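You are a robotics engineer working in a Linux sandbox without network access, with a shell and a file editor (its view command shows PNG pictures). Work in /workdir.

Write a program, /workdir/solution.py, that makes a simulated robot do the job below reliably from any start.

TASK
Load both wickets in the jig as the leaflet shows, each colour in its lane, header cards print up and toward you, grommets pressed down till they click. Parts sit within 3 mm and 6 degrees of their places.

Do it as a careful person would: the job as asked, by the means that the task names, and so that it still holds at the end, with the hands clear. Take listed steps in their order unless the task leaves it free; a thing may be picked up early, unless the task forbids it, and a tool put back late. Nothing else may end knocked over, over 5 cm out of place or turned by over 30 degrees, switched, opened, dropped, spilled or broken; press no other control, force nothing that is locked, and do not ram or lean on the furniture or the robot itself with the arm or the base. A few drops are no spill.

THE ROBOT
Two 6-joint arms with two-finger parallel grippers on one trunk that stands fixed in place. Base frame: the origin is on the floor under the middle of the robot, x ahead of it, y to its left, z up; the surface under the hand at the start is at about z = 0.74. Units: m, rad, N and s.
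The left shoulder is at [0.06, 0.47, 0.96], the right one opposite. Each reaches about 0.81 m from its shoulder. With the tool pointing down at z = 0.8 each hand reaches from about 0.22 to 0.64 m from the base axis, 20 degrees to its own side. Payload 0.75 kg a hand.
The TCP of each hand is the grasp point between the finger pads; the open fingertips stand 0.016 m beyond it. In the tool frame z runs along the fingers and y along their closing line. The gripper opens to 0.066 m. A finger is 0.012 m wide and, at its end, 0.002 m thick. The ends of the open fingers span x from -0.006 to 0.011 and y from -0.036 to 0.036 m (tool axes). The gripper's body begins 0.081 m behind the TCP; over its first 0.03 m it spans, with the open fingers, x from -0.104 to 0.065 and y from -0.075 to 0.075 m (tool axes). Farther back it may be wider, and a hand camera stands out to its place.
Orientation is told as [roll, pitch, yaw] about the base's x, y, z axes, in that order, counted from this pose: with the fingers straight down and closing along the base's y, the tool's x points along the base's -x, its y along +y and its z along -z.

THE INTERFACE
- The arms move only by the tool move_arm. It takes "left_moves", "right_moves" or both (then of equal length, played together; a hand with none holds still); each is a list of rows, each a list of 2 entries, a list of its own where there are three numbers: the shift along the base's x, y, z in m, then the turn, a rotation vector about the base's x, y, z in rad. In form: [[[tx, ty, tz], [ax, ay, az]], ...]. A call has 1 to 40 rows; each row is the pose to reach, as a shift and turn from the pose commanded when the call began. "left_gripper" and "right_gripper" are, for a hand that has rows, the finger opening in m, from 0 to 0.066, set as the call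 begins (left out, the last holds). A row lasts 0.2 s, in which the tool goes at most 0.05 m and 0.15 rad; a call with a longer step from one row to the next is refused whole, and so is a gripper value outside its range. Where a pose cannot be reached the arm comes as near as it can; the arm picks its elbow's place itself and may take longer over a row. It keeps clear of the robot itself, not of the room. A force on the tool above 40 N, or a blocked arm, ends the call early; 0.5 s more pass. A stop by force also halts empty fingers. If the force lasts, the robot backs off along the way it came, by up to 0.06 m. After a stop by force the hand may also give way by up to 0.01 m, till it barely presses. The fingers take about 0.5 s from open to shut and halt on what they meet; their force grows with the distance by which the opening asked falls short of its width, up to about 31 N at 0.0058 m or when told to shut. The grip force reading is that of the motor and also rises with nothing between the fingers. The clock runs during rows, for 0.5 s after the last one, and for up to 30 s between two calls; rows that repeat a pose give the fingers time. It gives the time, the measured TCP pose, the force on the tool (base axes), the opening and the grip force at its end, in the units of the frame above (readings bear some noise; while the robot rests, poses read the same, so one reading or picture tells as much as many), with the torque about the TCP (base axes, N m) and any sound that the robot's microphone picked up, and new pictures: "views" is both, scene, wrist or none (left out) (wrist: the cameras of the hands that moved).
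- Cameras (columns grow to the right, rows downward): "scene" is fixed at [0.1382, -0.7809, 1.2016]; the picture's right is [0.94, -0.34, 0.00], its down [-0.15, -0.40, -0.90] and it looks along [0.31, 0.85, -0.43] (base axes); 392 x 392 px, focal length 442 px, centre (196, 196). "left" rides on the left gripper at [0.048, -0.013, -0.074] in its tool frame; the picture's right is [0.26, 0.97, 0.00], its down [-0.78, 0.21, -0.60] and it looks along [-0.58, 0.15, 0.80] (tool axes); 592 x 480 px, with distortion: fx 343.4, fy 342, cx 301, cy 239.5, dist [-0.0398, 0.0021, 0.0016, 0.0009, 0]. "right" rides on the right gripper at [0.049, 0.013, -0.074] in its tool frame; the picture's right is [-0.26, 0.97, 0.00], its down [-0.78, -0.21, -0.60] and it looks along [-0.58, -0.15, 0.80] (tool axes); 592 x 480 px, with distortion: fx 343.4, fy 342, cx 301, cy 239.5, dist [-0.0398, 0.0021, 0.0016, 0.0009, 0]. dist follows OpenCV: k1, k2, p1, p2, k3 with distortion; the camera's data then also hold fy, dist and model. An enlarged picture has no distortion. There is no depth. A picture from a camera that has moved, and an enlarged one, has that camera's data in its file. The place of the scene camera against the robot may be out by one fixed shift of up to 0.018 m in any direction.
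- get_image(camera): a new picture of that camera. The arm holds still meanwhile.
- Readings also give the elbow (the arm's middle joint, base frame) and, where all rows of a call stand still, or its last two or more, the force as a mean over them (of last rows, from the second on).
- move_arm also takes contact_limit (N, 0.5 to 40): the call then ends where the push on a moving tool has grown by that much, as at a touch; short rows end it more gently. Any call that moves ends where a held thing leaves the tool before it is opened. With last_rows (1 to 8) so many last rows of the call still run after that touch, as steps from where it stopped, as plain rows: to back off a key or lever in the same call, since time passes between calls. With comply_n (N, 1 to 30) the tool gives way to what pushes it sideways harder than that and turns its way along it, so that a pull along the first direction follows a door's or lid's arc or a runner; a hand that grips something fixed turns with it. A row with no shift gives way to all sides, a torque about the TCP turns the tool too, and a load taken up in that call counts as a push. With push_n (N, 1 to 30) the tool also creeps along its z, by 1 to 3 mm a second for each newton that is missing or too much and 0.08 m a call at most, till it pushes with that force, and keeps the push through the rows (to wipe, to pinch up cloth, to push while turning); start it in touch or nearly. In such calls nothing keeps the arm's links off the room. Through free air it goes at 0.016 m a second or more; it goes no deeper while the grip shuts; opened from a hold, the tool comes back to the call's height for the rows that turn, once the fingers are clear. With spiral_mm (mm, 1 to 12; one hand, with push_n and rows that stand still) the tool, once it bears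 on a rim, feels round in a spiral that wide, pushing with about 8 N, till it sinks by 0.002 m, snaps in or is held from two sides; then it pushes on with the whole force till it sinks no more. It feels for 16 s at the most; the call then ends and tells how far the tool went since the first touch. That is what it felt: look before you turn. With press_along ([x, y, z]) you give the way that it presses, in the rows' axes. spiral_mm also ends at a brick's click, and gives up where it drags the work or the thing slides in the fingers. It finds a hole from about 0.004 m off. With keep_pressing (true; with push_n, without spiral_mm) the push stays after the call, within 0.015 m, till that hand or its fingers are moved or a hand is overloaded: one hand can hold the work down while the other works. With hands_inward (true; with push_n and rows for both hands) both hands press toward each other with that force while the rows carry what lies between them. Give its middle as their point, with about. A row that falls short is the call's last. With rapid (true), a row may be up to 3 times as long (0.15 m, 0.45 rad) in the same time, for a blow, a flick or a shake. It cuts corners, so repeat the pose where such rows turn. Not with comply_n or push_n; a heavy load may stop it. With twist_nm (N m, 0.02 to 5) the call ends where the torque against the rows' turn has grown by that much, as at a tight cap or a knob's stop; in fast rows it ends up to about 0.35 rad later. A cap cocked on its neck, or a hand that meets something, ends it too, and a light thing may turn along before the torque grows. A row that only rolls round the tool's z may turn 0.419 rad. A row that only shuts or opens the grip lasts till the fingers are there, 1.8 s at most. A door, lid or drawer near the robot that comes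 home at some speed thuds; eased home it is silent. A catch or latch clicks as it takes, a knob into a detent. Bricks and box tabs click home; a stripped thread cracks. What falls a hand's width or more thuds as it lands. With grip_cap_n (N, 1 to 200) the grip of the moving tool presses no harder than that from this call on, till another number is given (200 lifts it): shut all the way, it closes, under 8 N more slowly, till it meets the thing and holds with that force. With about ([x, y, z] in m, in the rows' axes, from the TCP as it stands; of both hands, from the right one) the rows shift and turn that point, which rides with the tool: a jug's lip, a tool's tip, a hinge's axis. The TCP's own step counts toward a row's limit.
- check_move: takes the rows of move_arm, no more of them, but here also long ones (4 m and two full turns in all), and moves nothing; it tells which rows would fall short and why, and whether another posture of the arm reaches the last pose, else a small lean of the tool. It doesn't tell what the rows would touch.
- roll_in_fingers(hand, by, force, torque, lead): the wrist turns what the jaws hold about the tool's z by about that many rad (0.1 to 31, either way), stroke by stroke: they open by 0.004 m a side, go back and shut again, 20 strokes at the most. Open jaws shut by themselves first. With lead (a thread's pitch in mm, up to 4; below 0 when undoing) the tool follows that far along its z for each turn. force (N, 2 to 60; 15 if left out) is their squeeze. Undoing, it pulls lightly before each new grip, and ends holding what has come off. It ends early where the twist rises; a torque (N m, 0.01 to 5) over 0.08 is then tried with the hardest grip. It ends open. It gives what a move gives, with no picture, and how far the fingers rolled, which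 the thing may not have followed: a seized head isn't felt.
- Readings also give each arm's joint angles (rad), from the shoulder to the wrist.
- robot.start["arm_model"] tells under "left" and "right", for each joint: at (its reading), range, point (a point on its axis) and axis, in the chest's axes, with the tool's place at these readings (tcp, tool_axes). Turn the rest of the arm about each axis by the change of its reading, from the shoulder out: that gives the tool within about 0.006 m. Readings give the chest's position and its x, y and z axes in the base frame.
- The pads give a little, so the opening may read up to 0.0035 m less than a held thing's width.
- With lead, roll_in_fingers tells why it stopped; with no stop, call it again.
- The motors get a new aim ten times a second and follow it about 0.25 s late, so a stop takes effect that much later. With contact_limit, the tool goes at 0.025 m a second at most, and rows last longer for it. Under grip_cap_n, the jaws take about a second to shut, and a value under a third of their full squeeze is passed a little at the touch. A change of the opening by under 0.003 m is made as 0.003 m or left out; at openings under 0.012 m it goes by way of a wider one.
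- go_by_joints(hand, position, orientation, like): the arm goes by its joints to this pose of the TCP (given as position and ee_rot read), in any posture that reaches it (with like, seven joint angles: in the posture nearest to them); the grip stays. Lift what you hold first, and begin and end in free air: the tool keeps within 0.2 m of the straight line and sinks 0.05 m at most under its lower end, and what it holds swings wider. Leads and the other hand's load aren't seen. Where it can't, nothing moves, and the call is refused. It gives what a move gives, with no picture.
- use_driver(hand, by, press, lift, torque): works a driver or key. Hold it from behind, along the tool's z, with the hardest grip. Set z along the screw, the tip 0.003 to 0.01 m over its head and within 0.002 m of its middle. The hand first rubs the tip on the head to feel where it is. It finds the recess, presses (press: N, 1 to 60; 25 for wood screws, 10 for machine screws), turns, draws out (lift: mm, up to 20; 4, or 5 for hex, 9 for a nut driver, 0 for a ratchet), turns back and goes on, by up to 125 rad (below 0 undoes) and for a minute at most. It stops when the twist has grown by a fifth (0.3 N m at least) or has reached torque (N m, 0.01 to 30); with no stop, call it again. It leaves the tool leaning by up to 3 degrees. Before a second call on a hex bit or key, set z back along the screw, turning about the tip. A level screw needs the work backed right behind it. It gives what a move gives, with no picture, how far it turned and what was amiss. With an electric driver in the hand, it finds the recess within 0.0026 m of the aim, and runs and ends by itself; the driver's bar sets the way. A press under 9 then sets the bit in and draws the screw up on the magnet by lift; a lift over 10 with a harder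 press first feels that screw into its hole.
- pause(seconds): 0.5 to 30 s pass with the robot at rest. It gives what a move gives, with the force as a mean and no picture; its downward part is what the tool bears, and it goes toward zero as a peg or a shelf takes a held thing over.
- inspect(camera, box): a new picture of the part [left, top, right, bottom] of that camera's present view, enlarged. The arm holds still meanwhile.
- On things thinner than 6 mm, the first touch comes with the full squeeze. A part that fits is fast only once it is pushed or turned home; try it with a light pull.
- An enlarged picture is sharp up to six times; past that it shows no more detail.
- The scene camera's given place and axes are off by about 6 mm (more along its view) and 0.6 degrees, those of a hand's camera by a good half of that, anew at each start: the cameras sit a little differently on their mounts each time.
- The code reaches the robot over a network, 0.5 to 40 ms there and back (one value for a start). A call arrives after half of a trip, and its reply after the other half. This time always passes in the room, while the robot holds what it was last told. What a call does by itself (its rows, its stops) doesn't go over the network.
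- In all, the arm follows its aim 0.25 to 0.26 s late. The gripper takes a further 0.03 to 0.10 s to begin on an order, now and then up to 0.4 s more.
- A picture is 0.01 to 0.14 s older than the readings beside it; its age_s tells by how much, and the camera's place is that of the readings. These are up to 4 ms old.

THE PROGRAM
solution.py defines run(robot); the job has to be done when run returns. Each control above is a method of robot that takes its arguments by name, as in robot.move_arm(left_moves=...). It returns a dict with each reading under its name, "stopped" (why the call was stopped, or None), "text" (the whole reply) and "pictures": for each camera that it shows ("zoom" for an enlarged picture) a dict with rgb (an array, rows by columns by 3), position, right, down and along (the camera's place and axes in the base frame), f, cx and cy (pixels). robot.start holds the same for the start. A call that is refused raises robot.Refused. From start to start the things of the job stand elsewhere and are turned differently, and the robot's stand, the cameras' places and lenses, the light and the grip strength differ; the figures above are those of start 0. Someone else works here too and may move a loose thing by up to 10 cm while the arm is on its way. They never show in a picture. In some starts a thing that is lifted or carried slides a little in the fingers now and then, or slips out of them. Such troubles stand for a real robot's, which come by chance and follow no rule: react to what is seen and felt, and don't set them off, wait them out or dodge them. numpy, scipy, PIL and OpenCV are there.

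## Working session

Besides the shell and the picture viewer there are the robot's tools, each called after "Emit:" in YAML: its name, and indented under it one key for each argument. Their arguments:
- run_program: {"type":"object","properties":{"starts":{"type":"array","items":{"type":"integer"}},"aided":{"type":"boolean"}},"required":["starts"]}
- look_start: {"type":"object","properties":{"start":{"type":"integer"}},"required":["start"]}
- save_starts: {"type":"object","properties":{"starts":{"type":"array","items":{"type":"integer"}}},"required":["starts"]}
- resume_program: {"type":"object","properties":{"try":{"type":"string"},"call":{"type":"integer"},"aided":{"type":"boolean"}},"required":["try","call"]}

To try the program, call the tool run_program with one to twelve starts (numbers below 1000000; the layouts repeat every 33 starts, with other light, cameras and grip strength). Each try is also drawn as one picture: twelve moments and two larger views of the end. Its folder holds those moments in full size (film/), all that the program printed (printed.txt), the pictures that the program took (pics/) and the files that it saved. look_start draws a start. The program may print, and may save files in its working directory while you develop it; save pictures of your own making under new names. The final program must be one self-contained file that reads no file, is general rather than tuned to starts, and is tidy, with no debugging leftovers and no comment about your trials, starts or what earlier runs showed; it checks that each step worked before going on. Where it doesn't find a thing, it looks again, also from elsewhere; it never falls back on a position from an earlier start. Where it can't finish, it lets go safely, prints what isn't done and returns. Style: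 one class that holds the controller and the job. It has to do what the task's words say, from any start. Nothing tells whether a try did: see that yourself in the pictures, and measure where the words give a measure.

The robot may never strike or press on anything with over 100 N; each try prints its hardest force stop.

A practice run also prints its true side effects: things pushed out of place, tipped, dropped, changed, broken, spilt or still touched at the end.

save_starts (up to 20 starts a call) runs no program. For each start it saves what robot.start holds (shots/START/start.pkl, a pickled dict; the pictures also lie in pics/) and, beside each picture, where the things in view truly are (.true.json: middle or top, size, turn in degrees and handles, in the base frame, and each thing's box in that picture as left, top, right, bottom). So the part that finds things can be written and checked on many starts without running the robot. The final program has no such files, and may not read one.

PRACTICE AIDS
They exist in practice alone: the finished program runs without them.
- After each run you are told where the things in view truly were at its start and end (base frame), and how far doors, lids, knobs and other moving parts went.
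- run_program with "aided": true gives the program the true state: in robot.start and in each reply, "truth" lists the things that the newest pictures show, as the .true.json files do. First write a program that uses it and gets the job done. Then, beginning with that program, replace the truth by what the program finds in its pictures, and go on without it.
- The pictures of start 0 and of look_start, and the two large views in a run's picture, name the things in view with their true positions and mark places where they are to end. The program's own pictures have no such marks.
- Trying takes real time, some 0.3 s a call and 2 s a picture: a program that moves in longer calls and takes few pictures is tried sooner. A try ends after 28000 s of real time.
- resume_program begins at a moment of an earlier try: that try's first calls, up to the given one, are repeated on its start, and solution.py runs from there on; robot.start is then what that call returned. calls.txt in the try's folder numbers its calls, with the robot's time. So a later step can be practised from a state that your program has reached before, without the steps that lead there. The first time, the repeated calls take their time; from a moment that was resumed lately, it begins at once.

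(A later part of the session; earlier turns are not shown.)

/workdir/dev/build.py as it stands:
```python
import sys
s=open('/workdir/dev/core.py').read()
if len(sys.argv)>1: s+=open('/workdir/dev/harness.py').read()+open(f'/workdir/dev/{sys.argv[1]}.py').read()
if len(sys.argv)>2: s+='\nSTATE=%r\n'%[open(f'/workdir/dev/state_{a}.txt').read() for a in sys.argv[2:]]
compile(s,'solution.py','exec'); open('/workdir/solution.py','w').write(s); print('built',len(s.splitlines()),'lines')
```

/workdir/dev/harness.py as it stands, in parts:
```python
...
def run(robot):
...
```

Emit:
run_program:
  starts: [100,101,102,103,104,105,106,107,108,109,110,111]

```text
start 100: the program ran to its end; ended at 1380 s after 940 calls; force stops 0; side effects: none; picture: runs/044_start100/film.png
truly, at the start (base frame, m): wire wicket middle [0.534, 0.247, 0.786], turned -72.0 degrees; backing card middle [0.369, 0.451, 0.756], turned -94.0 degrees; blue bag wad middle [0.372, 0.236, 0.747], turned -87.0 degrees; blue bag wad middle [0.337, 0.36, 0.747], turned -86.0 degrees; header card middle [0.52, 0.44, 0.756], turned -94.0 degrees; wire wicket middle [0.553, -0.054, 0.786], turned -70.0 degrees; backing card middle [0.318, -0.258, 0.756], turned -117.0 degrees; pink bag wad middle [0.309, -0.047, 0.747], turned -91.0 degrees; pink bag wad middle [0.298, -0.13, 0.747], turned -90.0 degrees; header card middle [0.454, -0.328, 0.756], turned -117.0 degrees; rubber grommet middle [0.599, 0.387, 0.746], turned -29.0 degrees; rubber grommet middle [0.347, 0.516, 0.746], turned -39.0 degrees; rubber grommet middle [0.556, 0.014, 0.746], turned -151.0 degrees; rubber grommet middle [0.496, -0.045, 0.746], turned -155.0 degrees; card rest middle [0.36, -0.28, 0.747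], turned -117.0 degrees; wire holder middle [0.553, -0.054, 0.753], turned -70.0 degrees
truly, at the end (base frame, m): wire wicket middle [0.48, 0.152, 0.786], turned -90.0 degrees; backing card middle [0.402, 0.153, 0.768], turned -90.0 degrees; blue bag wad middle [0.402, 0.153, 0.791], turned -90.0 degrees; blue bag wad middle [0.402, 0.152, 0.777], turned -90.0 degrees; header card middle [0.474, 0.153, 0.8], turned -90.0 degrees; wire wicket middle [0.48, 0.048, 0.786], turned -90.0 degrees; backing card middle [0.402, 0.048, 0.768], turned -90.0 degrees; pink bag wad middle [0.403, 0.049, 0.777], turned -90.0 degrees; pink bag wad middle [0.403, 0.048, 0.791], turned -90.0 degrees; header card middle [0.475, 0.048, 0.8], turned -90.0 degrees; rubber grommet middle [0.48, 0.064, 0.808], turned -57.0 degrees; rubber grommet middle [0.48, 0.136, 0.808], turned 156.0 degrees; rubber grommet middle [0.48, 0.032, 0.808], turned -153.0 degrees; card rest middle [0.416, 0.448, 0.747], turned -94.0 degrees; card rest middle [0.36, -0.28, 0.747], turned -117.0 degrees
Done: both wickets are loaded.

start 101: the program ran to its end; ended at 1282 s after 872 calls; force stops 0; side effects: none; picture: runs/044_start101/film.png
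truly, at the start (base frame, m): wire wicket middle [0.487, 0.237, 0.786], turned -90.0 degrees; backing card middle [0.342, 0.458, 0.756], turned -87.0 degrees; blue bag wad middle [0.585, 0.117, 0.747], turned 178.0 degrees; blue bag wad middle [0.282, 0.279, 0.747], turned -68.0 degrees; header card middle [0.494, 0.467, 0.756], turned -87.0 degrees; wire wicket middle [0.493, -0.043, 0.786], turned -104.0 degrees; backing card middle [0.323, -0.245, 0.756], turned -81.0 degrees; pink bag wad middle [0.343, -0.061, 0.747], turned -81.0 degrees; pink bag wad middle [0.328, -0.15, 0.747], turned -91.0 degrees; header card middle [0.473, -0.221, 0.756], turned -81.0 degrees; rubber grommet middle [0.609, 0.344, 0.746], turned 58.0 degrees; rubber grommet middle [0.464, 0.317, 0.746], turned -11.0 degrees; rubber grommet middle [0.658, -0.13, 0.746], turned -102.0 degrees; rubber grommet middle [0.565, -0.159, 0.746], turned 129.0 degrees; wire holder middle [0.487, 0.237, 0.753], turned -90.0 degrees; card rest middle [0.37, -0.237, 0.747], turned -81.0 degrees
truly, at the end (base frame, m): wire wicket middle [0.48, 0.152, 0.786], turned -90.0 degrees; backing card middle [0.402, 0.152, 0.768], turned -90.0 degrees; blue bag wad middle [0.402, 0.152, 0.791], turned -90.0 degrees; blue bag wad middle [0.402, 0.152, 0.777], turned -90.0 degrees; header card middle [0.474, 0.152, 0.8], turned -90.0 degrees; wire wicket middle [0.48, 0.048, 0.786], turned -90.0 degrees; backing card middle [0.402, 0.048, 0.768], turned -90.0 degrees; pink bag wad middle [0.402, 0.048, 0.777], turned -90.0 degrees; pink bag wad middle [0.402, 0.048, 0.791], turned -90.0 degrees; header card middle [0.474, 0.048, 0.8], turned -90.0 degrees; rubber grommet middle [0.48, 0.136, 0.808],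 turned -40.0 degrees; rubber grommet middle [0.48, 0.064, 0.808], turned -68.0 degrees; rubber grommet middle [0.48, 0.032, 0.808], turned 147.0 degrees; card rest middle [0.389, 0.461, 0.747], turned -87.0 degrees; card rest middle [0.37, -0.237, 0.747], turned -81.0 degrees; wire holder middle [0.485, 0.24, 0.753], turned -90.0 degrees
Done: both wickets are loaded.

start 102: the program ran to its end; ended at 1398 s after 960 calls; force stops 0; side effects: none; picture: runs/044_start102/film.png
truly, at the start (base frame, m): wire wicket middle [0.503, 0.382, 0.786], turned -121.0 degrees; backing card middle [0.33, 0.531, 0.756], turned -76.0 degrees; blue bag wad middle [0.356, 0.308, 0.747], turned -91.0 degrees; blue bag wad middle [0.349, 0.386, 0.747], turned -87.0 degrees; header card middle [0.477, 0.567, 0.756], turned -76.0 degrees; wire wicket middle [0.553, -0.007, 0.786], turned -79.0 degrees; backing card middle [0.418, -0.251, 0.756], turned -72.0 degrees; pink bag wad middle [0.31, -0.008, 0.747], turned -88.0 degrees; pink bag wad middle [0.369, -0.105, 0.747], turned -85.0 degrees; header card middle [0.563, -0.204, 0.756], turned -72.0 degrees; rubber grommet middle [0.585, 0.22, 0.746], turned 131.0 degrees; rubber grommet middle [0.571, 0.334, 0.746], turned 93.0 degrees; rubber grommet middle [0.256, 0.056, 0.746], turned 33.0 degrees; rubber grommet middle [0.577, 0.079, 0.746], turned 29.0 degrees; wire holder middle [0.503, 0.382, 0.753], turned -121.0 degrees; wire holder middle [0.553, -0.007, 0.753], turned -79.0 degrees
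truly, at the end (base frame, m): wire wicket middle [0.48, 0.202, 0.786], turned -90.0 degrees; backing card middle [0.403, 0.202, 0.768], turned -90.0 degrees; blue bag wad middle [0.403, 0.202, 0.777], turned -90.0 degrees; blue bag wad middle [0.403, 0.202, 0.791], turned -90.0 degrees; header card middle [0.474, 0.202, 0.8], turned -90.0 degrees; wire wicket middle [0.48, 0.098, 0.786], turned -90.0 degrees; backing card middle [0.403, 0.098, 0.768], turned -90.0 degrees; pink bag wad middle [0.403, 0.098, 0.777], turned -90.0 degrees; pink bag wad middle [0.403, 0.098, 0.791], turned -90.0 degrees; header card middle [0.475, 0.098, 0.8], turned -90.0 degrees; rubber grommet middle [0.48, 0.114, 0.808], turned 115.0 degrees; rubber grommet middle [0.48, 0.186, 0.808], turned 48.0 degrees; rubber grommet middle [0.48, 0.082, 0.808], turned 137.0 degrees; rubber grommet middle [0.48, 0.218, 0.808], turned 56.0 degrees; card rest middle [0.375, 0.542, 0.747], turned -76.0 degrees; wire holder middle [0.501, 0.382, 0.753], turned -121.0 degrees
Done: both wickets are loaded.

start 103: the program ran to its end; ended at 1265 s after 869 calls; force stops 0; side effects: none; picture: runs/044_start103/film.png
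truly, at the start (base frame, m): wire wicket middle [0.469, 0.063, 0.786], turned -101.0 degrees; backing card middle [0.348, 0.245, 0.756], turned -90.0 degrees; blue bag wad middle [0.307, 0.074, 0.747], turned -85.0 degrees; blue bag wad middle [0.342, 0.17, 0.747], turned -88.0 degrees; header card middle [0.5, 0.245, 0.756], turned -90.0 degrees; wire wicket middle [0.454, -0.239, 0.786], turned -83.0 degrees; backing card middle [0.323, -0.445, 0.756], turned -77.0 degrees; pink bag wad middle [0.309, -0.29, 0.747], turned -68.0 degrees; pink bag wad middle [0.596, -0.491, 0.747], turned 17.0 degrees; header card middle [0.471, -0.411, 0.756], turned -77.0 degrees; rubber grommet middle [0.475, 0.182, 0.746], turned 178.0 degrees; rubber grommet middle [0.529, 0.152, 0.746], turned -70.0 degrees; rubber grommet middle [0.564, -0.146, 0.746], turned -86.0 degrees; rubber grommet middle [0.517, -0.318, 0.746], turned 35.0 degrees; wire holder middle [0.469, 0.063, 0.753], turned -101.0 degrees; card rest middle [0.395, 0.245, 0.747], turned -90.0 degrees
truly, at the end (base frame, m): wire wicket middle [0.48, -0.048, 0.786], turned -90.0 degrees; backing card middle [0.402, -0.048, 0.768], turned -90.0 degrees; blue bag wad middle [0.403, -0.048, 0.777], turned -90.0 degrees; blue bag wad middle [0.402, -0.048, 0.791], turned -90.0 degrees; header card middle [0.474, -0.048, 0.8], turned -90.0 degrees; wire wicket middle [0.48, -0.152, 0.786], turned -89.0 degrees; backing card middle [0.403, -0.153, 0.768], turned -90.0 degrees; pink bag wad middle [0.403, -0.152, 0.777], turned -90.0 degrees; pink bag wad middle [0.403, -0.152, 0.791], turned -90.0 degrees; header card middle [0.475, -0.152, 0.8], turned -90.0 degrees; rubber grommet middle [0.48, -0.032,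 0.808], turned 135.0 degrees; rubber grommet middle [0.48, -0.064, 0.808], turned -131.0 degrees; rubber grommet middle [0.48, -0.136, 0.808], turned -75.0 degrees; rubber grommet middle [0.48, -0.168, 0.808], turned 82.0 degrees; card rest middle [0.369, -0.435, 0.747], turned -77.0 degrees; folded teal t-shirt middle [0.347, 0.76, 0.771], turned -89.0 degrees
Done: both wickets are loaded.

start 104: the program ran to its end; ended at 2344 s after 1478 calls; force stops 0; side effects: none; picture: runs/044_start104/film.png
truly, at the start (base frame, m): wire wicket middle [0.522, 0.161, 0.786], turned -113.0 degrees; backing card middle [0.35, 0.383, 0.756], turned -107.0 degrees; blue bag wad middle [0.326, 0.154, 0.747], turned -94.0 degrees; blue bag wad middle [0.31, 0.252, 0.747], turned -89.0 degrees; header card middle [0.495, 0.338, 0.756], turned -107.0 degrees; wire wicket middle [0.485, -0.228, 0.786], turned -96.0 degrees; backing card middle [0.407, -0.375, 0.756], turned -106.0 degrees; pink bag wad middle [0.336, -0.175, 0.747], turned -84.0 degrees; pink bag wad middle [0.334, -0.257, 0.747], turned -89.0 degrees; header card middle [0.554, -0.416, 0.756], turned -106.0 degrees; rubber grommet middle [0.564, 0.04, 0.746], turned 28.0 degrees; rubber grommet middle [0.619, 0.231, 0.746], turned 24.0 degrees; rubber grommet middle [0.541, -0.283, 0.746], turned 37.0 degrees; rubber grommet middle [0.542, -0.193, 0.746], turned 146.0 degrees; wire holder middle [0.522, 0.161, 0.753], turned -113.0 degrees; wire holder middle [0.485, -0.228, 0.753], turned -96.0 degrees
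truly, at the end (base frame, m): wire wicket middle [0.48, 0.052, 0.786], turned -89.0 degrees; backing card middle [0.403, 0.052, 0.768], turned -90.0 degrees; blue bag wad middle [0.403, 0.053, 0.777], turned -91.0 degrees; blue bag wad middle [0.403, 0.052, 0.791], turned -90.0 degrees; header card middle [0.474, 0.052, 0.8], turned -90.0 degrees; wire wicket middle [0.48, -0.052, 0.786], turned 91.0 degrees; backing card middle [0.403, -0.052, 0.768], turned -90.0 degrees; pink bag wad middle [0.402, -0.052, 0.777], turned -90.0 degrees; pink bag wad middle [0.403, -0.052, 0.791], turned -90.0 degrees; header card middle [0.475, -0.052, 0.8], turned -90.0 degrees; rubber grommet middle [0.48, 0.068, 0.808], turned -6.0 degrees; rubber grommet middle [0.48, 0.036, 0.808], turned -6.0 degrees; rubber grommet middle [0.48, -0.068, 0.808], turned 71.0 degrees; card rest middle [0.394, 0.369, 0.747], turned -107.0 degrees; card rest middle [0.452, -0.388, 0.747], turned -106.0 degrees; wire holder middle [0.476, -0.245, 0.753], turned -102.0 degrees
Trouble: the right arm was stopped: stopped in row 5 (right hand): the held thing left the tool; the commanded pose is now the measured one
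Trouble: the wicket isn't where it was
Trouble: the wicket isn't where it was
Trouble: the wicket isn't where it was
Trouble: the wicket isn't where it was
Trouble: the wicket isn't where it was
Done: both wickets are loaded.

start 105: the program ran to its end; ended at 1407 s after 978 calls; force stops 0; side effects: none; picture: runs/044_start105/film.png
truly, at the start (base frame, m): wire wicket middle [0.497, 0.269, 0.786], turned -93.0 degrees; backing card middle [0.348, 0.445, 0.756], turned -90.0 degrees; blue bag wad middle [0.291, 0.265, 0.747], turned -105.0 degrees; blue bag wad middle [0.309, 0.369, 0.747], turned -91.0 degrees; header card middle [0.5, 0.445, 0.756], turned -90.0 degrees; wire wicket middle [0.589, -0.057, 0.786], turned -72.0 degrees; backing card middle [0.329, -0.29, 0.756], turned -95.0 degrees; pink bag wad middle [0.31, -0.072, 0.747], turned -87.0 degrees; pink bag wad middle [0.362, -0.151, 0.747], turned -89.0 degrees; header card middle [0.48, -0.303, 0.756], turned -95.0 degrees; rubber grommet middle [0.398, 0.561, 0.746], turned 32.0 degrees; rubber grommet middle [0.489, 0.5, 0.746], turned 27.0 degrees; rubber grommet middle [0.574, -0.15, 0.746], turned -122.0 degrees; wire holder middle [0.497, 0.269, 0.753], turned -93.0 degrees; card rest middle [0.395, 0.445, 0.747], turned -90.0 degrees; card rest middle [0.376, -0.294, 0.747], turned -95.0 degrees
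truly, at the end (base frame, m): wire wicket middle [0.48, 0.152, 0.786], turned -90.0 degrees; backing card middle [0.403, 0.152, 0.768], turned -90.0 degrees; blue bag wad middle [0.402, 0.152, 0.777], turned -90.0 degrees; blue bag wad middle [0.403, 0.152, 0.791], turned -90.0 degrees; header card middle [0.475, 0.152, 0.8], turned -90.0 degrees; wire wicket middle [0.48, 0.048, 0.786], turned -89.0 degrees; backing card middle [0.403, 0.048, 0.768], turned -90.0 degrees; pink bag wad middle [0.402, 0.048, 0.777], turned -90.0 degrees; pink bag wad middle [0.402, 0.047, 0.791], turned -90.0 degrees; header card middle [0.474, 0.048, 0.8], turned -90.0 degrees; rubber grommet middle [0.48, 0.136, 0.808], turned -14.0 degrees; rubber grommet middle [0.48, 0.064, 0.808], turned 118.0 degrees; rubber grommet middle [0.48, 0.032, 0.808], turned -104.0 degrees; card rest middle [0.395, 0.445, 0.747], turned -90.0 degrees; card rest middle [0.375, -0.294, 0.747], turned -95.0 degrees; wire holder middle [0.495, 0.269, 0.753], turned -93.0 degrees
Trouble: the fingers missed the grommet
Done: both wickets are loaded.

start 106: the program ran to its end; ended at 1274 s after 883 calls; force stops 0; side effects: none; picture: runs/044_start106/film.png
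truly, at the start (base frame, m): wire wicket middle [0.608, 0.182, 0.786], turned -80.0 degrees; backing card middle [0.346, 0.412, 0.756], turned -92.0 degrees; blue bag wad middle [0.42, 0.208, 0.747], turned -96.0 degrees; blue bag wad middle [0.421, 0.305, 0.747], turned -96.0 degrees; header card middle [0.498, 0.406, 0.756], turned -92.0 degrees; wire wicket middle [0.591, -0.099, 0.786], turned -79.0 degrees; backing card middle [0.376, -0.288, 0.756], turned -91.0 degrees; pink bag wad middle [0.414, -0.118, 0.747], turned -92.0 degrees; pink bag wad middle [0.449, -0.205, 0.747], turned -87.0 degrees; header card middle [0.528, -0.29, 0.756], turned -91.0 degrees; rubber grommet middle [0.603, 0.344, 0.746], turned -45.0 degrees; rubber grommet middle [0.395, 0.496, 0.746], turned 43.0 degrees; rubber grommet middle [0.592, -0.165, 0.746], turned 20.0 degrees; rubber grommet middle [0.495, -0.363, 0.746], turned 163.0 degrees; card rest middle [0.423, -0.289, 0.747], turned -91.0 degrees; wire holder middle [0.591, -0.099, 0.753], turned -79.0 degrees
truly, at the end (base frame, m): wire wicket middle [0.53, 0.102, 0.786], turned -90.0 degrees; backing card middle [0.453, 0.102, 0.768], turned -90.0 degrees; blue bag wad middle [0.452, 0.102, 0.777], turned -90.0 degrees; blue bag wad middle [0.452, 0.102, 0.791], turned -90.0 degrees; header card middle [0.524, 0.102, 0.8], turned -90.0 degrees; wire wicket middle [0.53, -0.002, 0.786], turned -90.0 degrees; pink bag wad middle [0.452, -0.002, 0.791], turned -90.0 degrees; pink bag wad middle [0.452, -0.002, 0.777], turned -90.0 degrees; header card middle [0.524, -0.002, 0.8], turned -90.0 degrees; rubber grommet middle [0.53, 0.086, 0.809], turned -78.0 degrees; rubber grommet middle [0.53, 0.118, 0.809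], turned -64.0 degrees; rubber grommet middle [0.53, 0.014, 0.808], turned 30.0 degrees; rubber grommet middle [0.53, -0.018, 0.808], turned 151.0 degrees; card rest middle [0.393, 0.41, 0.747], turned -92.0 degrees; card rest middle [0.423, -0.289, 0.747], turned -91.0 degrees
Done: both wickets are loaded.

start 107: the program ran to its end; ended at 1380 s after 933 calls; force stops 0; side effects: none; picture: runs/044_start107/film.png
truly, at the start (base frame, m): wire wicket middle [0.553, 0.186, 0.786], turned -84.0 degrees; backing card middle [0.388, 0.317, 0.756], turned -72.0 degrees; blue bag wad middle [0.379, 0.18, 0.747], turned -86.0 degrees; blue bag wad middle [0.415, 0.472, 0.747], turned 100.0 degrees; header card middle [0.533, 0.363, 0.756], turned -72.0 degrees; wire wicket middle [0.574, -0.158, 0.786], turned -103.0 degrees; backing card middle [0.366, -0.371, 0.756], turned -106.0 degrees; pink bag wad middle [0.36, -0.142, 0.747], turned -101.0 degrees; pink bag wad middle [0.476, -0.265, 0.747], turned -89.0 degrees; header card middle [0.512, -0.413, 0.756], turned -106.0 degrees; rubber grommet middle [0.672, 0.282, 0.746], turned -149.0 degrees; rubber grommet middle [0.598, -0.289, 0.746], turned 127.0 degrees; rubber grommet middle [0.627, 0.049, 0.746], turned 112.0 degrees; card rest middle [0.412, -0.384, 0.747], turned -106.0 degrees; wire holder middle [0.574, -0.158, 0.753], turned -103.0 degrees; wire holder middle [0.553, 0.186, 0.753], turned -84.0 degrees
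truly, at the end (base frame, m): wire wicket middle [0.53, 0.052, 0.786], turned -90.0 degrees; blue bag wad middle [0.453, 0.052, 0.777], turned -90.0 degrees; blue bag wad middle [0.453, 0.052, 0.791], turned -90.0 degrees; header card middle [0.525, 0.052, 0.8], turned -90.0 degrees; backing card middle [0.453, -0.052, 0.768], turned -90.0 degrees; pink bag wad middle [0.453, -0.052, 0.791], turned -90.0 degrees; pink bag wad middle [0.453, -0.052, 0.777], turned -90.0 degrees; header card middle [0.525, -0.052, 0.8], turned -90.0 degrees; rubber grommet middle [0.53, 0.036, 0.808], turned 47.0 degrees; rubber grommet middle [0.53, 0.068, 0.808], turned 25.0 degrees; card rest middle [0.412, -0.384, 0.747], turned -106.0 degrees; card rest middle [0.433, 0.331, 0.747], turned -72.0 degrees; folded teal t-shirt middle [0.397, 0.86, 0.771], turned -89.0 degrees; folded teal t-shirt middle [0.4, 0.864, 0.75], turned -91.0 degrees
Done: both wickets are loaded.

start 108: the program ran to its end; ended at 1375 s after 948 calls; force stops 0; side effects: none; picture: runs/044_start108/film.png
truly, at the start (base frame, m): wire wicket middle [0.5, 0.193, 0.786], turned -87.0 degrees; backing card middle [0.43, 0.306, 0.756], turned -90.0 degrees; blue bag wad middle [0.398, 0.115, 0.747], turned -90.0 degrees; blue bag wad middle [0.359, 0.206, 0.747], turned -100.0 degrees; header card middle [0.582, 0.305, 0.756], turned -90.0 degrees; wire wicket middle [0.538, -0.209, 0.786], turned -71.0 degrees; backing card middle [0.354, -0.44, 0.756], turned -76.0 degrees; pink bag wad middle [0.389, -0.22, 0.747], turned 93.0 degrees; pink bag wad middle [0.379, -0.314, 0.747], turned -91.0 degrees; header card middle [0.501, -0.402, 0.756], turned -76.0 degrees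; rubber grommet middle [0.618, 0.088, 0.746], turned 9.0 degrees; rubber grommet middle [0.546, 0.061, 0.746], turned -8.0 degrees; rubber grommet middle [0.539, -0.329, 0.746], turned 75.0 degrees; rubber grommet middle [0.603, -0.208, 0.746], turned 121.0 degrees; card rest middle [0.4, -0.428, 0.747], turned -76.0 degrees; wire holder middle [0.5, 0.193, 0.753], turned -87.0 degrees
truly, at the end (base frame, m): wire wicket middle [0.53, 0.002, 0.786], turned -89.0 degrees; backing card middle [0.452, 0.002, 0.768], turned -90.0 degrees; blue bag wad middle [0.452, 0.002, 0.777], turned -90.0 degrees; blue bag wad middle [0.453, 0.001, 0.791], turned -90.0 degrees; header card middle [0.525, 0.002, 0.8], turned -90.0 degrees; wire wicket middle [0.53, -0.102, 0.786], turned -89.0 degrees; backing card middle [0.452, -0.102, 0.768], turned -90.0 degrees; pink bag wad middle [0.453, -0.102, 0.791], turned -90.0 degrees; pink bag wad middle [0.452, -0.102, 0.777], turned -90.0 degrees; header card middle [0.525, -0.102, 0.8], turned -90.0 degrees; rubber grommet middle [0.53, 0.018, 0.808], turned -1.0 degrees; rubber grommet middle [0.53, -0.014, 0.808], turned 11.0 degrees; rubber grommet middle [0.53, -0.118, 0.808], turned 107.0 degrees; rubber grommet middle [0.53, -0.086, 0.808], turned 164.0 degrees; card rest middle [0.4, -0.428, 0.747], turned -76.0 degrees; card rest middle [0.477, 0.306, 0.747], turned -90.0 degrees
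Trouble: the grommet isn't where it was
Done: both wickets are loaded.

start 109: the program ran to its end; ended at 1451 s after 992 calls; force stops 0; side effects: none; picture: runs/044_start109/film.png
truly, at the start (base frame, m): wire wicket middle [0.54, 0.253, 0.786], turned -59.0 degrees; backing card middle [0.406, 0.412, 0.756], turned -89.0 degrees; blue bag wad middle [0.345, 0.206, 0.747], turned -104.0 degrees; blue bag wad middle [0.362, 0.309, 0.747], turned -93.0 degrees; header card middle [0.558, 0.414, 0.756], turned -89.0 degrees; wire wicket middle [0.578, -0.119, 0.786], turned -98.0 degrees; backing card middle [0.388, -0.341, 0.756], turned -86.0 degrees; pink bag wad middle [0.358, -0.131, 0.747], turned -89.0 degrees; pink bag wad middle [0.401, -0.215, 0.747], turned -87.0 degrees; header card middle [0.539, -0.33, 0.756], turned -86.0 degrees; rubber grommet middle [0.506, 0.33, 0.746], turned -46.0 degrees; rubber grommet middle [0.552, 0.47, 0.746], turned -49.0 degrees; rubber grommet middle [0.632, -0.301, 0.746], turned 47.0 degrees; card rest middle [0.435, -0.337, 0.747], turned -86.0 degrees; wire holder middle [0.578, -0.119, 0.753], turned -98.0 degrees; wire holder middle [0.54, 0.253, 0.753], turned -59.0 degrees
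truly, at the end (base frame, m): wire wicket middle [0.53, 0.102, 0.786], turned -90.0 degrees; backing card middle [0.452, 0.102, 0.768], turned -90.0 degrees; blue bag wad middle [0.453, 0.102, 0.777], turned -90.0 degrees; blue bag wad middle [0.452, 0.1, 0.791], turned -89.0 degrees; header card middle [0.524, 0.102, 0.8], turned -89.0 degrees; wire wicket middle [0.53, -0.002, 0.786], turned -90.0 degrees; backing card middle [0.453, -0.003, 0.768], turned -90.0 degrees; pink bag wad middle [0.452, -0.002, 0.777], turned -90.0 degrees; pink bag wad middle [0.452, -0.003, 0.791], turned -90.0 degrees; header card middle [0.524, -0.003, 0.8], turned -90.0 degrees; rubber grommet middle [0.53, 0.086, 0.809], turned -46.0 degrees; rubber grommet middle [0.53, 0.118, 0.809], turned -74.0 degrees; rubber grommet middle [0.53, -0.018, 0.808], turned 81.0 degrees; card rest middle [0.453, 0.413, 0.747], turned -89.0 degrees; card rest middle [0.435, -0.337, 0.747], turned -86.0 degrees
Trouble: the right arm was stopped: stopped in row 5 (right hand): the held thing left the tool; the commanded pose is now the measured one
Trouble: the fingers missed the grommet
Done: both wickets are loaded.

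start 110: the program ran to its end; ended at 1283 s after 873 calls; force stops 0; side effects: none; picture: runs/044_start110/film.png
truly, at the start (base frame, m): wire wicket middle [0.59, 0.179, 0.786], turned -78.0 degrees; backing card middle [0.449, 0.428, 0.756], turned -81.0 degrees; blue bag wad middle [0.337, 0.224, 0.747], turned 96.0 degrees; blue bag wad middle [0.332, 0.319, 0.747], turned -89.0 degrees; header card middle [0.599, 0.453, 0.756], turned -81.0 degrees; backing card middle [0.348, -0.295, 0.756], turned -90.0 degrees; pink bag wad middle [0.363, -0.129, 0.747], turned -92.0 degrees; pink bag wad middle [0.374, -0.217, 0.747], turned -90.0 degrees; header card middle [0.5, -0.295, 0.756], turned -90.0 degrees; rubber grommet middle [0.551, 0.293, 0.746], turned 46.0 degrees; rubber grommet middle [0.621, 0.027, 0.746], turned 169.0 degrees; rubber grommet middle [0.482, -0.357, 0.746], turned -115.0 degrees; rubber grommet middle [0.339, -0.35, 0.746], turned 31.0 degrees; card rest middle [0.395, -0.295, 0.747], turned -90.0 degrees; wire holder middle [0.59, 0.179, 0.753], turned -78.0 degrees; wire holder middle [0.597, -0.051, 0.753], turned -106.0 degrees
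truly, at the end (base frame, m): wire wicket middle [0.48, 0.102, 0.786], turned -90.0 degrees; backing card middle [0.403, 0.102, 0.768], turned -90.0 degrees; blue bag wad middle [0.403, 0.102, 0.791], turned -90.0 degrees; blue bag wad middle [0.403, 0.102, 0.777], turned -90.0 degrees; header card middle [0.475, 0.102, 0.8], turned -90.0 degrees; wire wicket middle [0.48, -0.002, 0.786], turned -90.0 degrees; backing card middle [0.403, -0.001, 0.768], turned -90.0 degrees; pink bag wad middle [0.402, -0.002, 0.777], turned -90.0 degrees; pink bag wad middle [0.403, -0.002, 0.791], turned -90.0 degrees; header card middle [0.475, -0.001, 0.8], turned -89.0 degrees; rubber grommet middle [0.48, 0.118, 0.808], turned 28.0 degrees; rubber grommet middle [0.48, 0.086, 0.808], turned -145.0 degrees; rubber grommet middle [0.48, -0.018, 0.808], turned -115.0 degrees; rubber grommet middle [0.48, 0.014, 0.808], turned -119.0 degrees; card rest middle [0.495, 0.435, 0.747], turned -81.0 degrees; card rest middle [0.395, -0.295, 0.747], turned -90.0 degrees
Done: both wickets are loaded.

start 111: the program ran to its end; ended at 1317 s after 895 calls; force stops 0; side effects: none; picture: runs/044_start111/film.png
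truly, at the start (base frame, m): wire wicket middle [0.568, 0.196, 0.786], turned -123.0 degrees; backing card middle [0.463, 0.36, 0.756], turned -86.0 degrees; blue bag wad middle [0.378, 0.155, 0.747], turned -106.0 degrees; blue bag wad middle [0.422, 0.255, 0.747], turned -89.0 degrees; header card middle [0.615, 0.372, 0.756], turned -86.0 degrees; wire wicket middle [0.614, -0.189, 0.786], turned -92.0 degrees; backing card middle [0.398, -0.345, 0.756], turned -90.0 degrees; pink bag wad middle [0.402, -0.151, 0.747], turned -106.0 degrees; pink bag wad middle [0.418, -0.264, 0.747], turned -92.0 degrees; header card middle [0.55, -0.345, 0.756], turned -90.0 degrees; rubber grommet middle [0.46, 0.434, 0.746], turned 30.0 degrees; rubber grommet middle [0.628, 0.307, 0.746], turned -69.0 degrees; rubber grommet middle [0.599, -0.12, 0.746], turned -176.0 degrees; wire holder middle [0.568, 0.196, 0.753], turned -123.0 degrees; card rest middle [0.51, 0.364, 0.747], turned -86.0 degrees; card rest middle [0.445, -0.345, 0.747], turned -90.0 degrees
truly, at the end (base frame, m): wire wicket middle [0.53, 0.052, 0.786], turned -90.0 degrees; backing card middle [0.452, 0.053, 0.768], turned -90.0 degrees; blue bag wad middle [0.453, 0.052, 0.777], turned -90.0 degrees; blue bag wad middle [0.453, 0.052, 0.791], turned -90.0 degrees; header card middle [0.525, 0.052, 0.8], turned -90.0 degrees; backing card middle [0.453, -0.051, 0.768], turned -90.0 degrees; pink bag wad middle [0.453, -0.051, 0.777], turned -90.0 degrees; pink bag wad middle [0.453, -0.051, 0.791], turned -90.0 degrees; header card middle [0.525, -0.052, 0.8], turned -91.0 degrees; rubber grommet middle [0.53, 0.068, 0.808], turned -59.0 degrees; rubber grommet middle [0.53, 0.036, 0.808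], turned -99.0 degrees; card rest middle [0.445, -0.345, 0.747], turned -90.0 degrees; card rest middle [0.51, 0.364, 0.747], turned -86.0 degrees
Done: both wickets are loaded.
```

```bash
cd /workdir && ls runs/044_start104 runs/044_start104/film && ls runs/044_start104/pics | tail -8 && head -3 runs/044_start104/calls.txt && grep -n -i "left the tool\|thud\|heard" runs/044_start104/calls.txt | head; grep -c . runs/044_start104/calls.txt; cat dev/judge.py | head -40
```

```text
runs/044_start104:
calls.txt
film
film.png
pics
printed.txt
solution.py

runs/044_start104/film:
00_0s.png
01_47s.png
02_97s.png
03_229s.png
04_353s.png
05_552s.png
06_768s.png
07_952s.png
08_1172s.png
09_1601s.png
10_1972s.png
11_2344s.png
978_right.json
978_right.png
979_right.json
979_right.png
994_right.json
994_right.png
997_right.json
997_right.png
1 0.8 s go_by_joints
2 1.5 s go_by_joints
3 4.0 s move_arm
1478
import sys,glob,pickle,json,numpy as np,re,os
J=json.load(open('/workdir/dev/jigs.json')); J.update({'3':(.48,.15),'4':(.48,-.1)})
def judge(d):
    s=int(d.split('start')[-1]); x,y=J[str(s%33)]
    log=pickle.load(open(d+'/log.pkl','rb'))['log']; L=open(d+'/dev.txt').read().split('\n')
    P=[]
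    for side,col in((.052,'blue'),(-.052,'pink')):
        P+=[('wicket',x,y+side,.786),('backing',x-.077,y+side,.768),(col,x-.077,y+side,.777),(col,x-.077,y+side,.791),('header',x-.005,y+side,.8),('grommet',x,y+side+.016,.808),('grommet',x,y+side-.016,.808)]
    out=[];worst=0
    for k,*c in P:
        got=None
        for l in log[::-1]:
            T=[t for t in (l[2].get('truth') or []) if k in t['name'] and np.linalg.norm((np.subtract(t['centre'],c))*(1,1,2.5))<.015] if l[2].get('pictures') else []
            if T: got=T[0]; break
        if not got: out.append('NO '+k); continue
        e=np.subtract(got['centre'],c)*1e3; yaw=(got['yaw']+180)%180-90 if k!='grommet' else 0; worst=max(worst,np.linalg.norm(e))
        if np.linalg.norm(e)>2.1 or abs(yaw)>3 or got['tilt']>3: out.append('%s%s y%.0f t%.0f'%(k,e.round(),yaw,got['tilt']))
    n=lambda w:sum(w in l for l in L)
    print(os.path.basename(d),'calls',len(log),'worst %.1f'%worst,out,'picks',n('PICK'),'threads',n('thread x'),'snaps',n('snap'),'troubles',n('Trouble'),[l[:150] for l in L if l.startswith(('Not done','Giving','Traceback'))])
for a in sys.argv[1:]:
    for d in sorted(glob.glob(f'/workdir/runs/{a}*'),key=lambda d:int(d.split('start')[-1])):
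        if os.path.exists(d+'/log.pkl'): judge(d)
```

View /workdir/runs/044_start104/film.png

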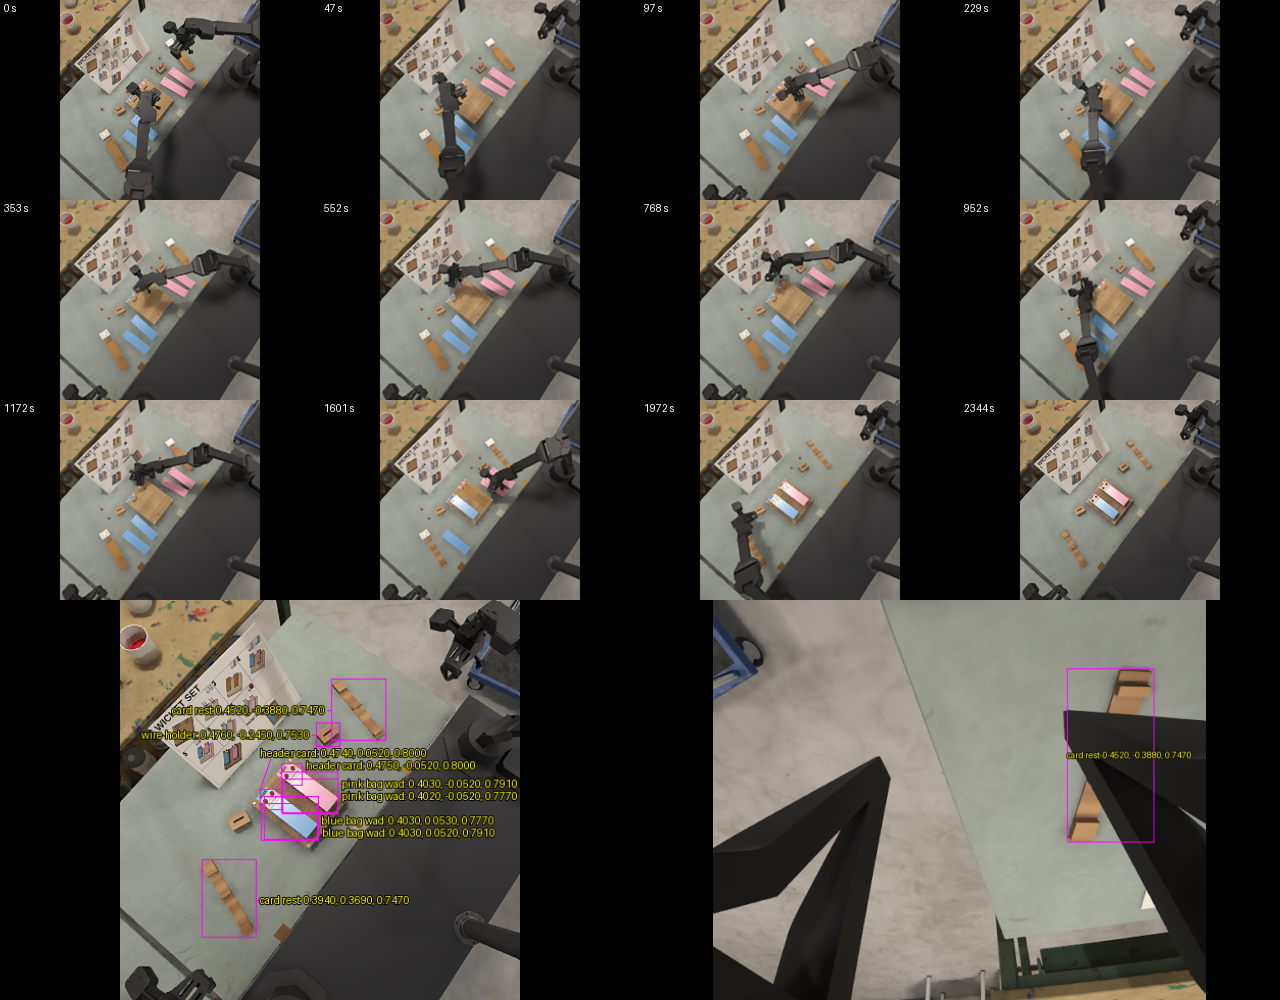

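```bash
cd /workdir && cat > dev/ends.py <<'EOF'
import sys,glob,cv2,numpy as np,os,re
tiles=[]
for d in sorted(glob.glob(f'/workdir/runs/{sys.argv[1]}_*'),key=lambda d:int(d.split('start')[-1])):
    P=sorted([p for p in glob.glob(d+'/pics/*.png') if 'scene' not in p],key=lambda p:int(os.path.basename(p).split('_')[0]))[-4:]
    for p in (P[0],P[3]):
        im=cv2.imread(p)[120:320,200:410].copy()
        cv2.putText(im,d.split('start')[-1],(2,14),0,.5,(0,255,255),1); tiles.append(im)
while len(tiles)%6: tiles.append(0*tiles[0])
cv2.imwrite('/workdir/dev/t.png',np.vstack([np.hstack(tiles[i:i+6]) for i in range(0,len(tiles),6)]))
EOF
python dev/ends.py 044; ls runs/044_start104/pics | grep png | sort -n | awk -F_ '{printf "%s%s ",$1,substr($2,1,1)}' | cut -c1-900
```

```text
000l 000r 000s 006l 008l 011l 013l 016l 018l 024l 028l 030l 033l 035l 038l 040l 043l 046l 050r 052r 055r 057r 060r 062r 068r 072r 074r 077r 079r 082r 084r 087r 089r 093l 097r 102l 103l 113l 115l 124l 128l 129l 140l 144l 174l 182l 185l 190r 191r 202r 206r 232r 237r 258r 263r 282r 290r 293r 295r 298l 301r 304r 306r 309r 312r 314r 332r 334r 336r 338r 341l 345r 347r 349r 352r 356r 357r 374r 377r 379r 381r 384l 387r 390r 392r 395r 401r 404r 420r 426r 428r 443r 445r 447r 449r 453l 456r 458r 460r 463r 471r 472r 487r 492r 493r 512r 514r 516r 518r 522l 525r 527r 529r 532r 539r 541r 558r 561r 563r 580r 585l 587l 605l 608l 617l 619l 621l 623l 625l 628r 631r 633r 635r 638l 641r 644l 646l 648l 651l 654r 657l 659l 661l 664r 666r 668r 671l 675r 677r 679r 682r 688r 690r 712r 715r 716r 739r 744r 746r 759r 762r 777r 781r 782r 797r 800r 818r 827r 829r 833l 834l 844l 847l 860l 868l 870l 875r 876r 886r 889r 
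```

View /workdir/dev/t.png

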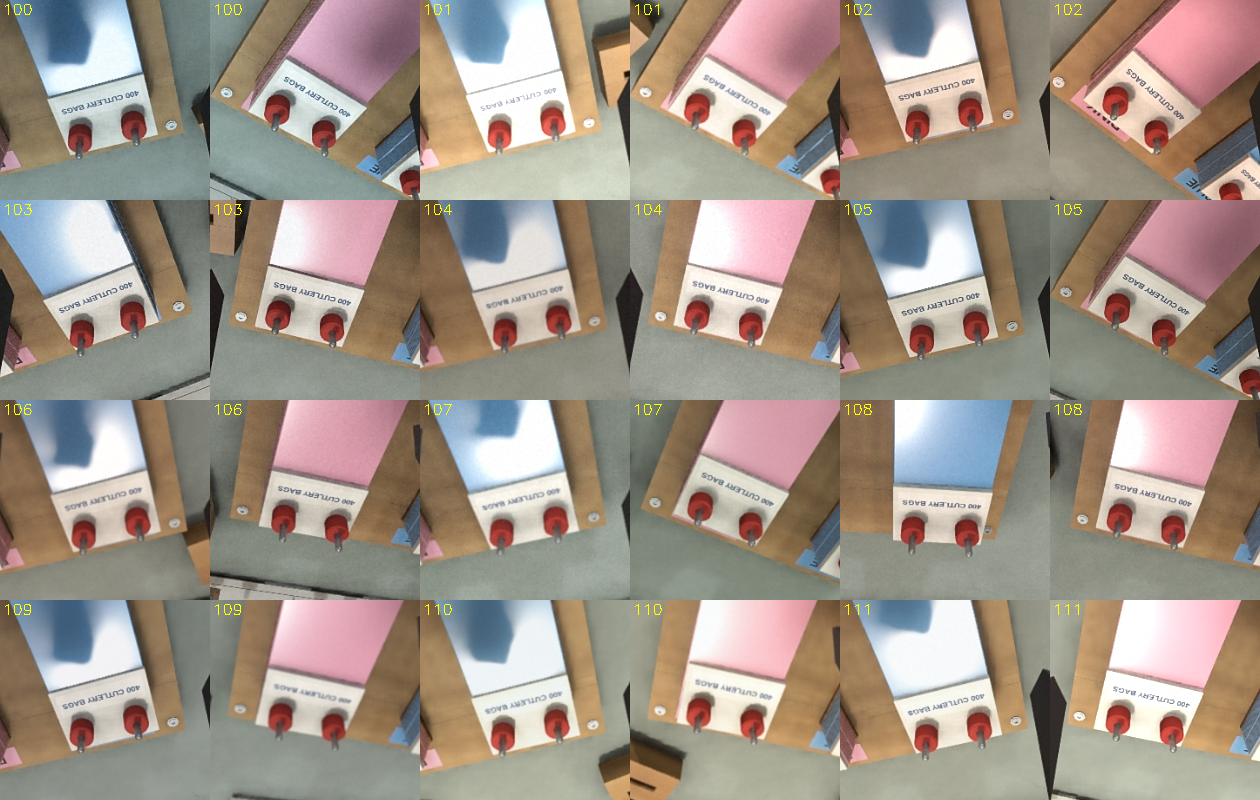

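```bash
cd /workdir && cat > dev/seq.py <<'EOF'
import sys,glob,cv2,numpy as np,os
d=glob.glob(f'/workdir/runs/{sys.argv[1]}')[0]; tiles=[]; W=int(os.environ.get('W',5)); s=float(os.environ.get('S',.45))
for n in sys.argv[2:]:
    p=[q for q in glob.glob(d+'/pics/%03d_*.png'%int(n)) if 'scene' not in q][0]
    im=cv2.resize(cv2.imread(p),None,fx=s,fy=s,interpolation=cv2.INTER_AREA); cv2.putText(im,n,(2,14),0,.5,(0,255,255),1); tiles.append(im)
while len(tiles)%W: tiles.append(0*tiles[0])
cv2.imwrite('/workdir/dev/t.png',np.vstack([np.hstack(tiles[i:i+W]) for i in range(0,len(tiles),W)]))
EOF
python dev/seq.py 044_start104 191 202 206 232 237 258 263 282 290 293 295 304 312 332 334 336 356 357 374 401
```

```text
(no output)
```

View /workdir/dev/t.png

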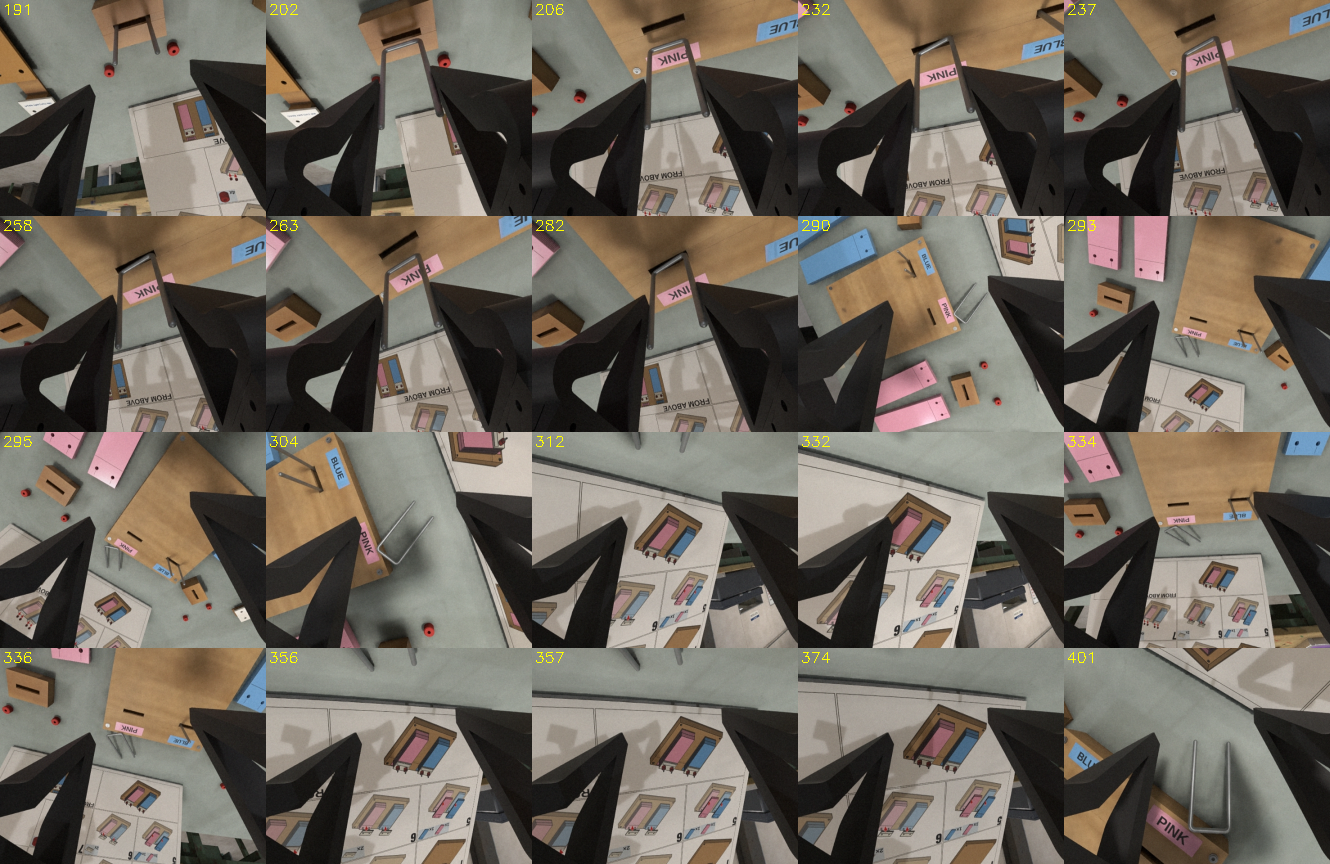

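```bash
cd /workdir && cp solution.py dev/final_v1.py && sed -n 120,200p dev/harness.py; cat dev/e2.py; cat dev/calls.py; cat > dev/e10.py <<'EOF'
VERBOSE = ('wicket','grommet')
def experiment(job):
    job.verbose = False
    job.run()
    job.robot.get_image(camera='scene')
EOF
python dev/build.py e10
```

```text
    def set_fingers(s, arm, o, *a):
        super().set_fingers(arm, o, *a)
        if s.verbose and o == 0: print('  [%d] shut %.1f mm %.0f N' % (s.n(), arm.opening * 1e3, s.reply[arm.side + '_grip_force']))
_print = print; LINES = []
def print(*a):
    LINES.append(' '.join(map(str, a)))
    if len(a) == 2 and isinstance(a[1], Exception) and not isinstance(a[1], Trouble): LINES.append(traceback.format_exc())
def restore(tap):
    import base64, zlib
    states = [pickle.loads(zlib.decompress(base64.b64decode(x))) for x in STATE]
    state = min(states, key=lambda d: sum(length(a.q - np.array(tap.start[a.side + '_joint angles'])[a.joints] * a.signs) for a in d['arms']))
    job = Dev.__new__(Dev); job.__dict__.update(state); job.robot = tap; job.failures = (Trouble, tap.Refused, ValueError, IndexError, cv2.error); job.drops = {}; job.flipped = 1
    for arm in job.arms: arm.rectify = Dev.describe_arm(arm.side, job.start0).rectify
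    job.read(tap.start); job.get_ready = lambda: None
    fill = job.fill; job.fill = lambda place: bool(place.thing) or fill(place)
    return job
def run(robot):
    tap = Tap(robot); job = restore(tap) if 'STATE' in globals() else Dev(tap); t = time.time(); LINES.clear()
    try: experiment(job)
    except Exception: print(traceback.format_exc()); _print(LINES[-1][-600:])
    finally:
        if type(robot).__name__ == 'Fake': _print('\n'.join(LINES))
    _print('real %.0f s' % (time.time() - t), [x[:70] for x in LINES if x.startswith(('Trouble', 'Giving', 'Not done', 'Done'))][:8])
    if type(robot).__name__ != 'Fake':
        open('dev.txt', 'w').write('\n'.join(LINES) + '\n')
        pickle.dump(dict(log=tap.log, fits=job.fits, extra=getattr(job, 'extra', None)), open('log.pkl', 'wb'))
    return job
VERBOSE = ()
class Enough(BaseException): pass
def experiment(job):
    job.verbose = False; old = job.recover; job.patience = 25
    def recover():
        if sum('SHOVE' in x or x.startswith('Trouble') for x in LINES) > 9: raise Enough
        old()
    job.recover = recover
    with suppress(Enough): job.run()
    job.robot.get_image(camera='scene')
import pickle,sys,numpy as np
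run,a,b=sys.argv[1],int(sys.argv[2]),int(sys.argv[3])
L=pickle.load(open(f'/workdir/runs/{run}/log.pkl','rb'))['log']
for i in range(a,b+1):
    name,k,r=L[i]
    side='left' if 'left_moves' in k or k.get('hand')=='left' else 'right'
    mv=k.get(side+'_moves')
    print(i,name[:4],side[0],len(mv) if mv else '',(np.array(mv[-1][0])*1e3).round(1) if mv else '',{x:y for x,y in k.items() if 'moves' not in x and x not in('hand','position','orientation','like')},(np.array(r[side+'_position'])*1e3).round(1),r[side+'_wrist_force'],round(r[side+'_gripper_width']*1e3,1),r[side+'_grip_force'],(r.get('stopped') or '')[:50])
built 1969 lines
```

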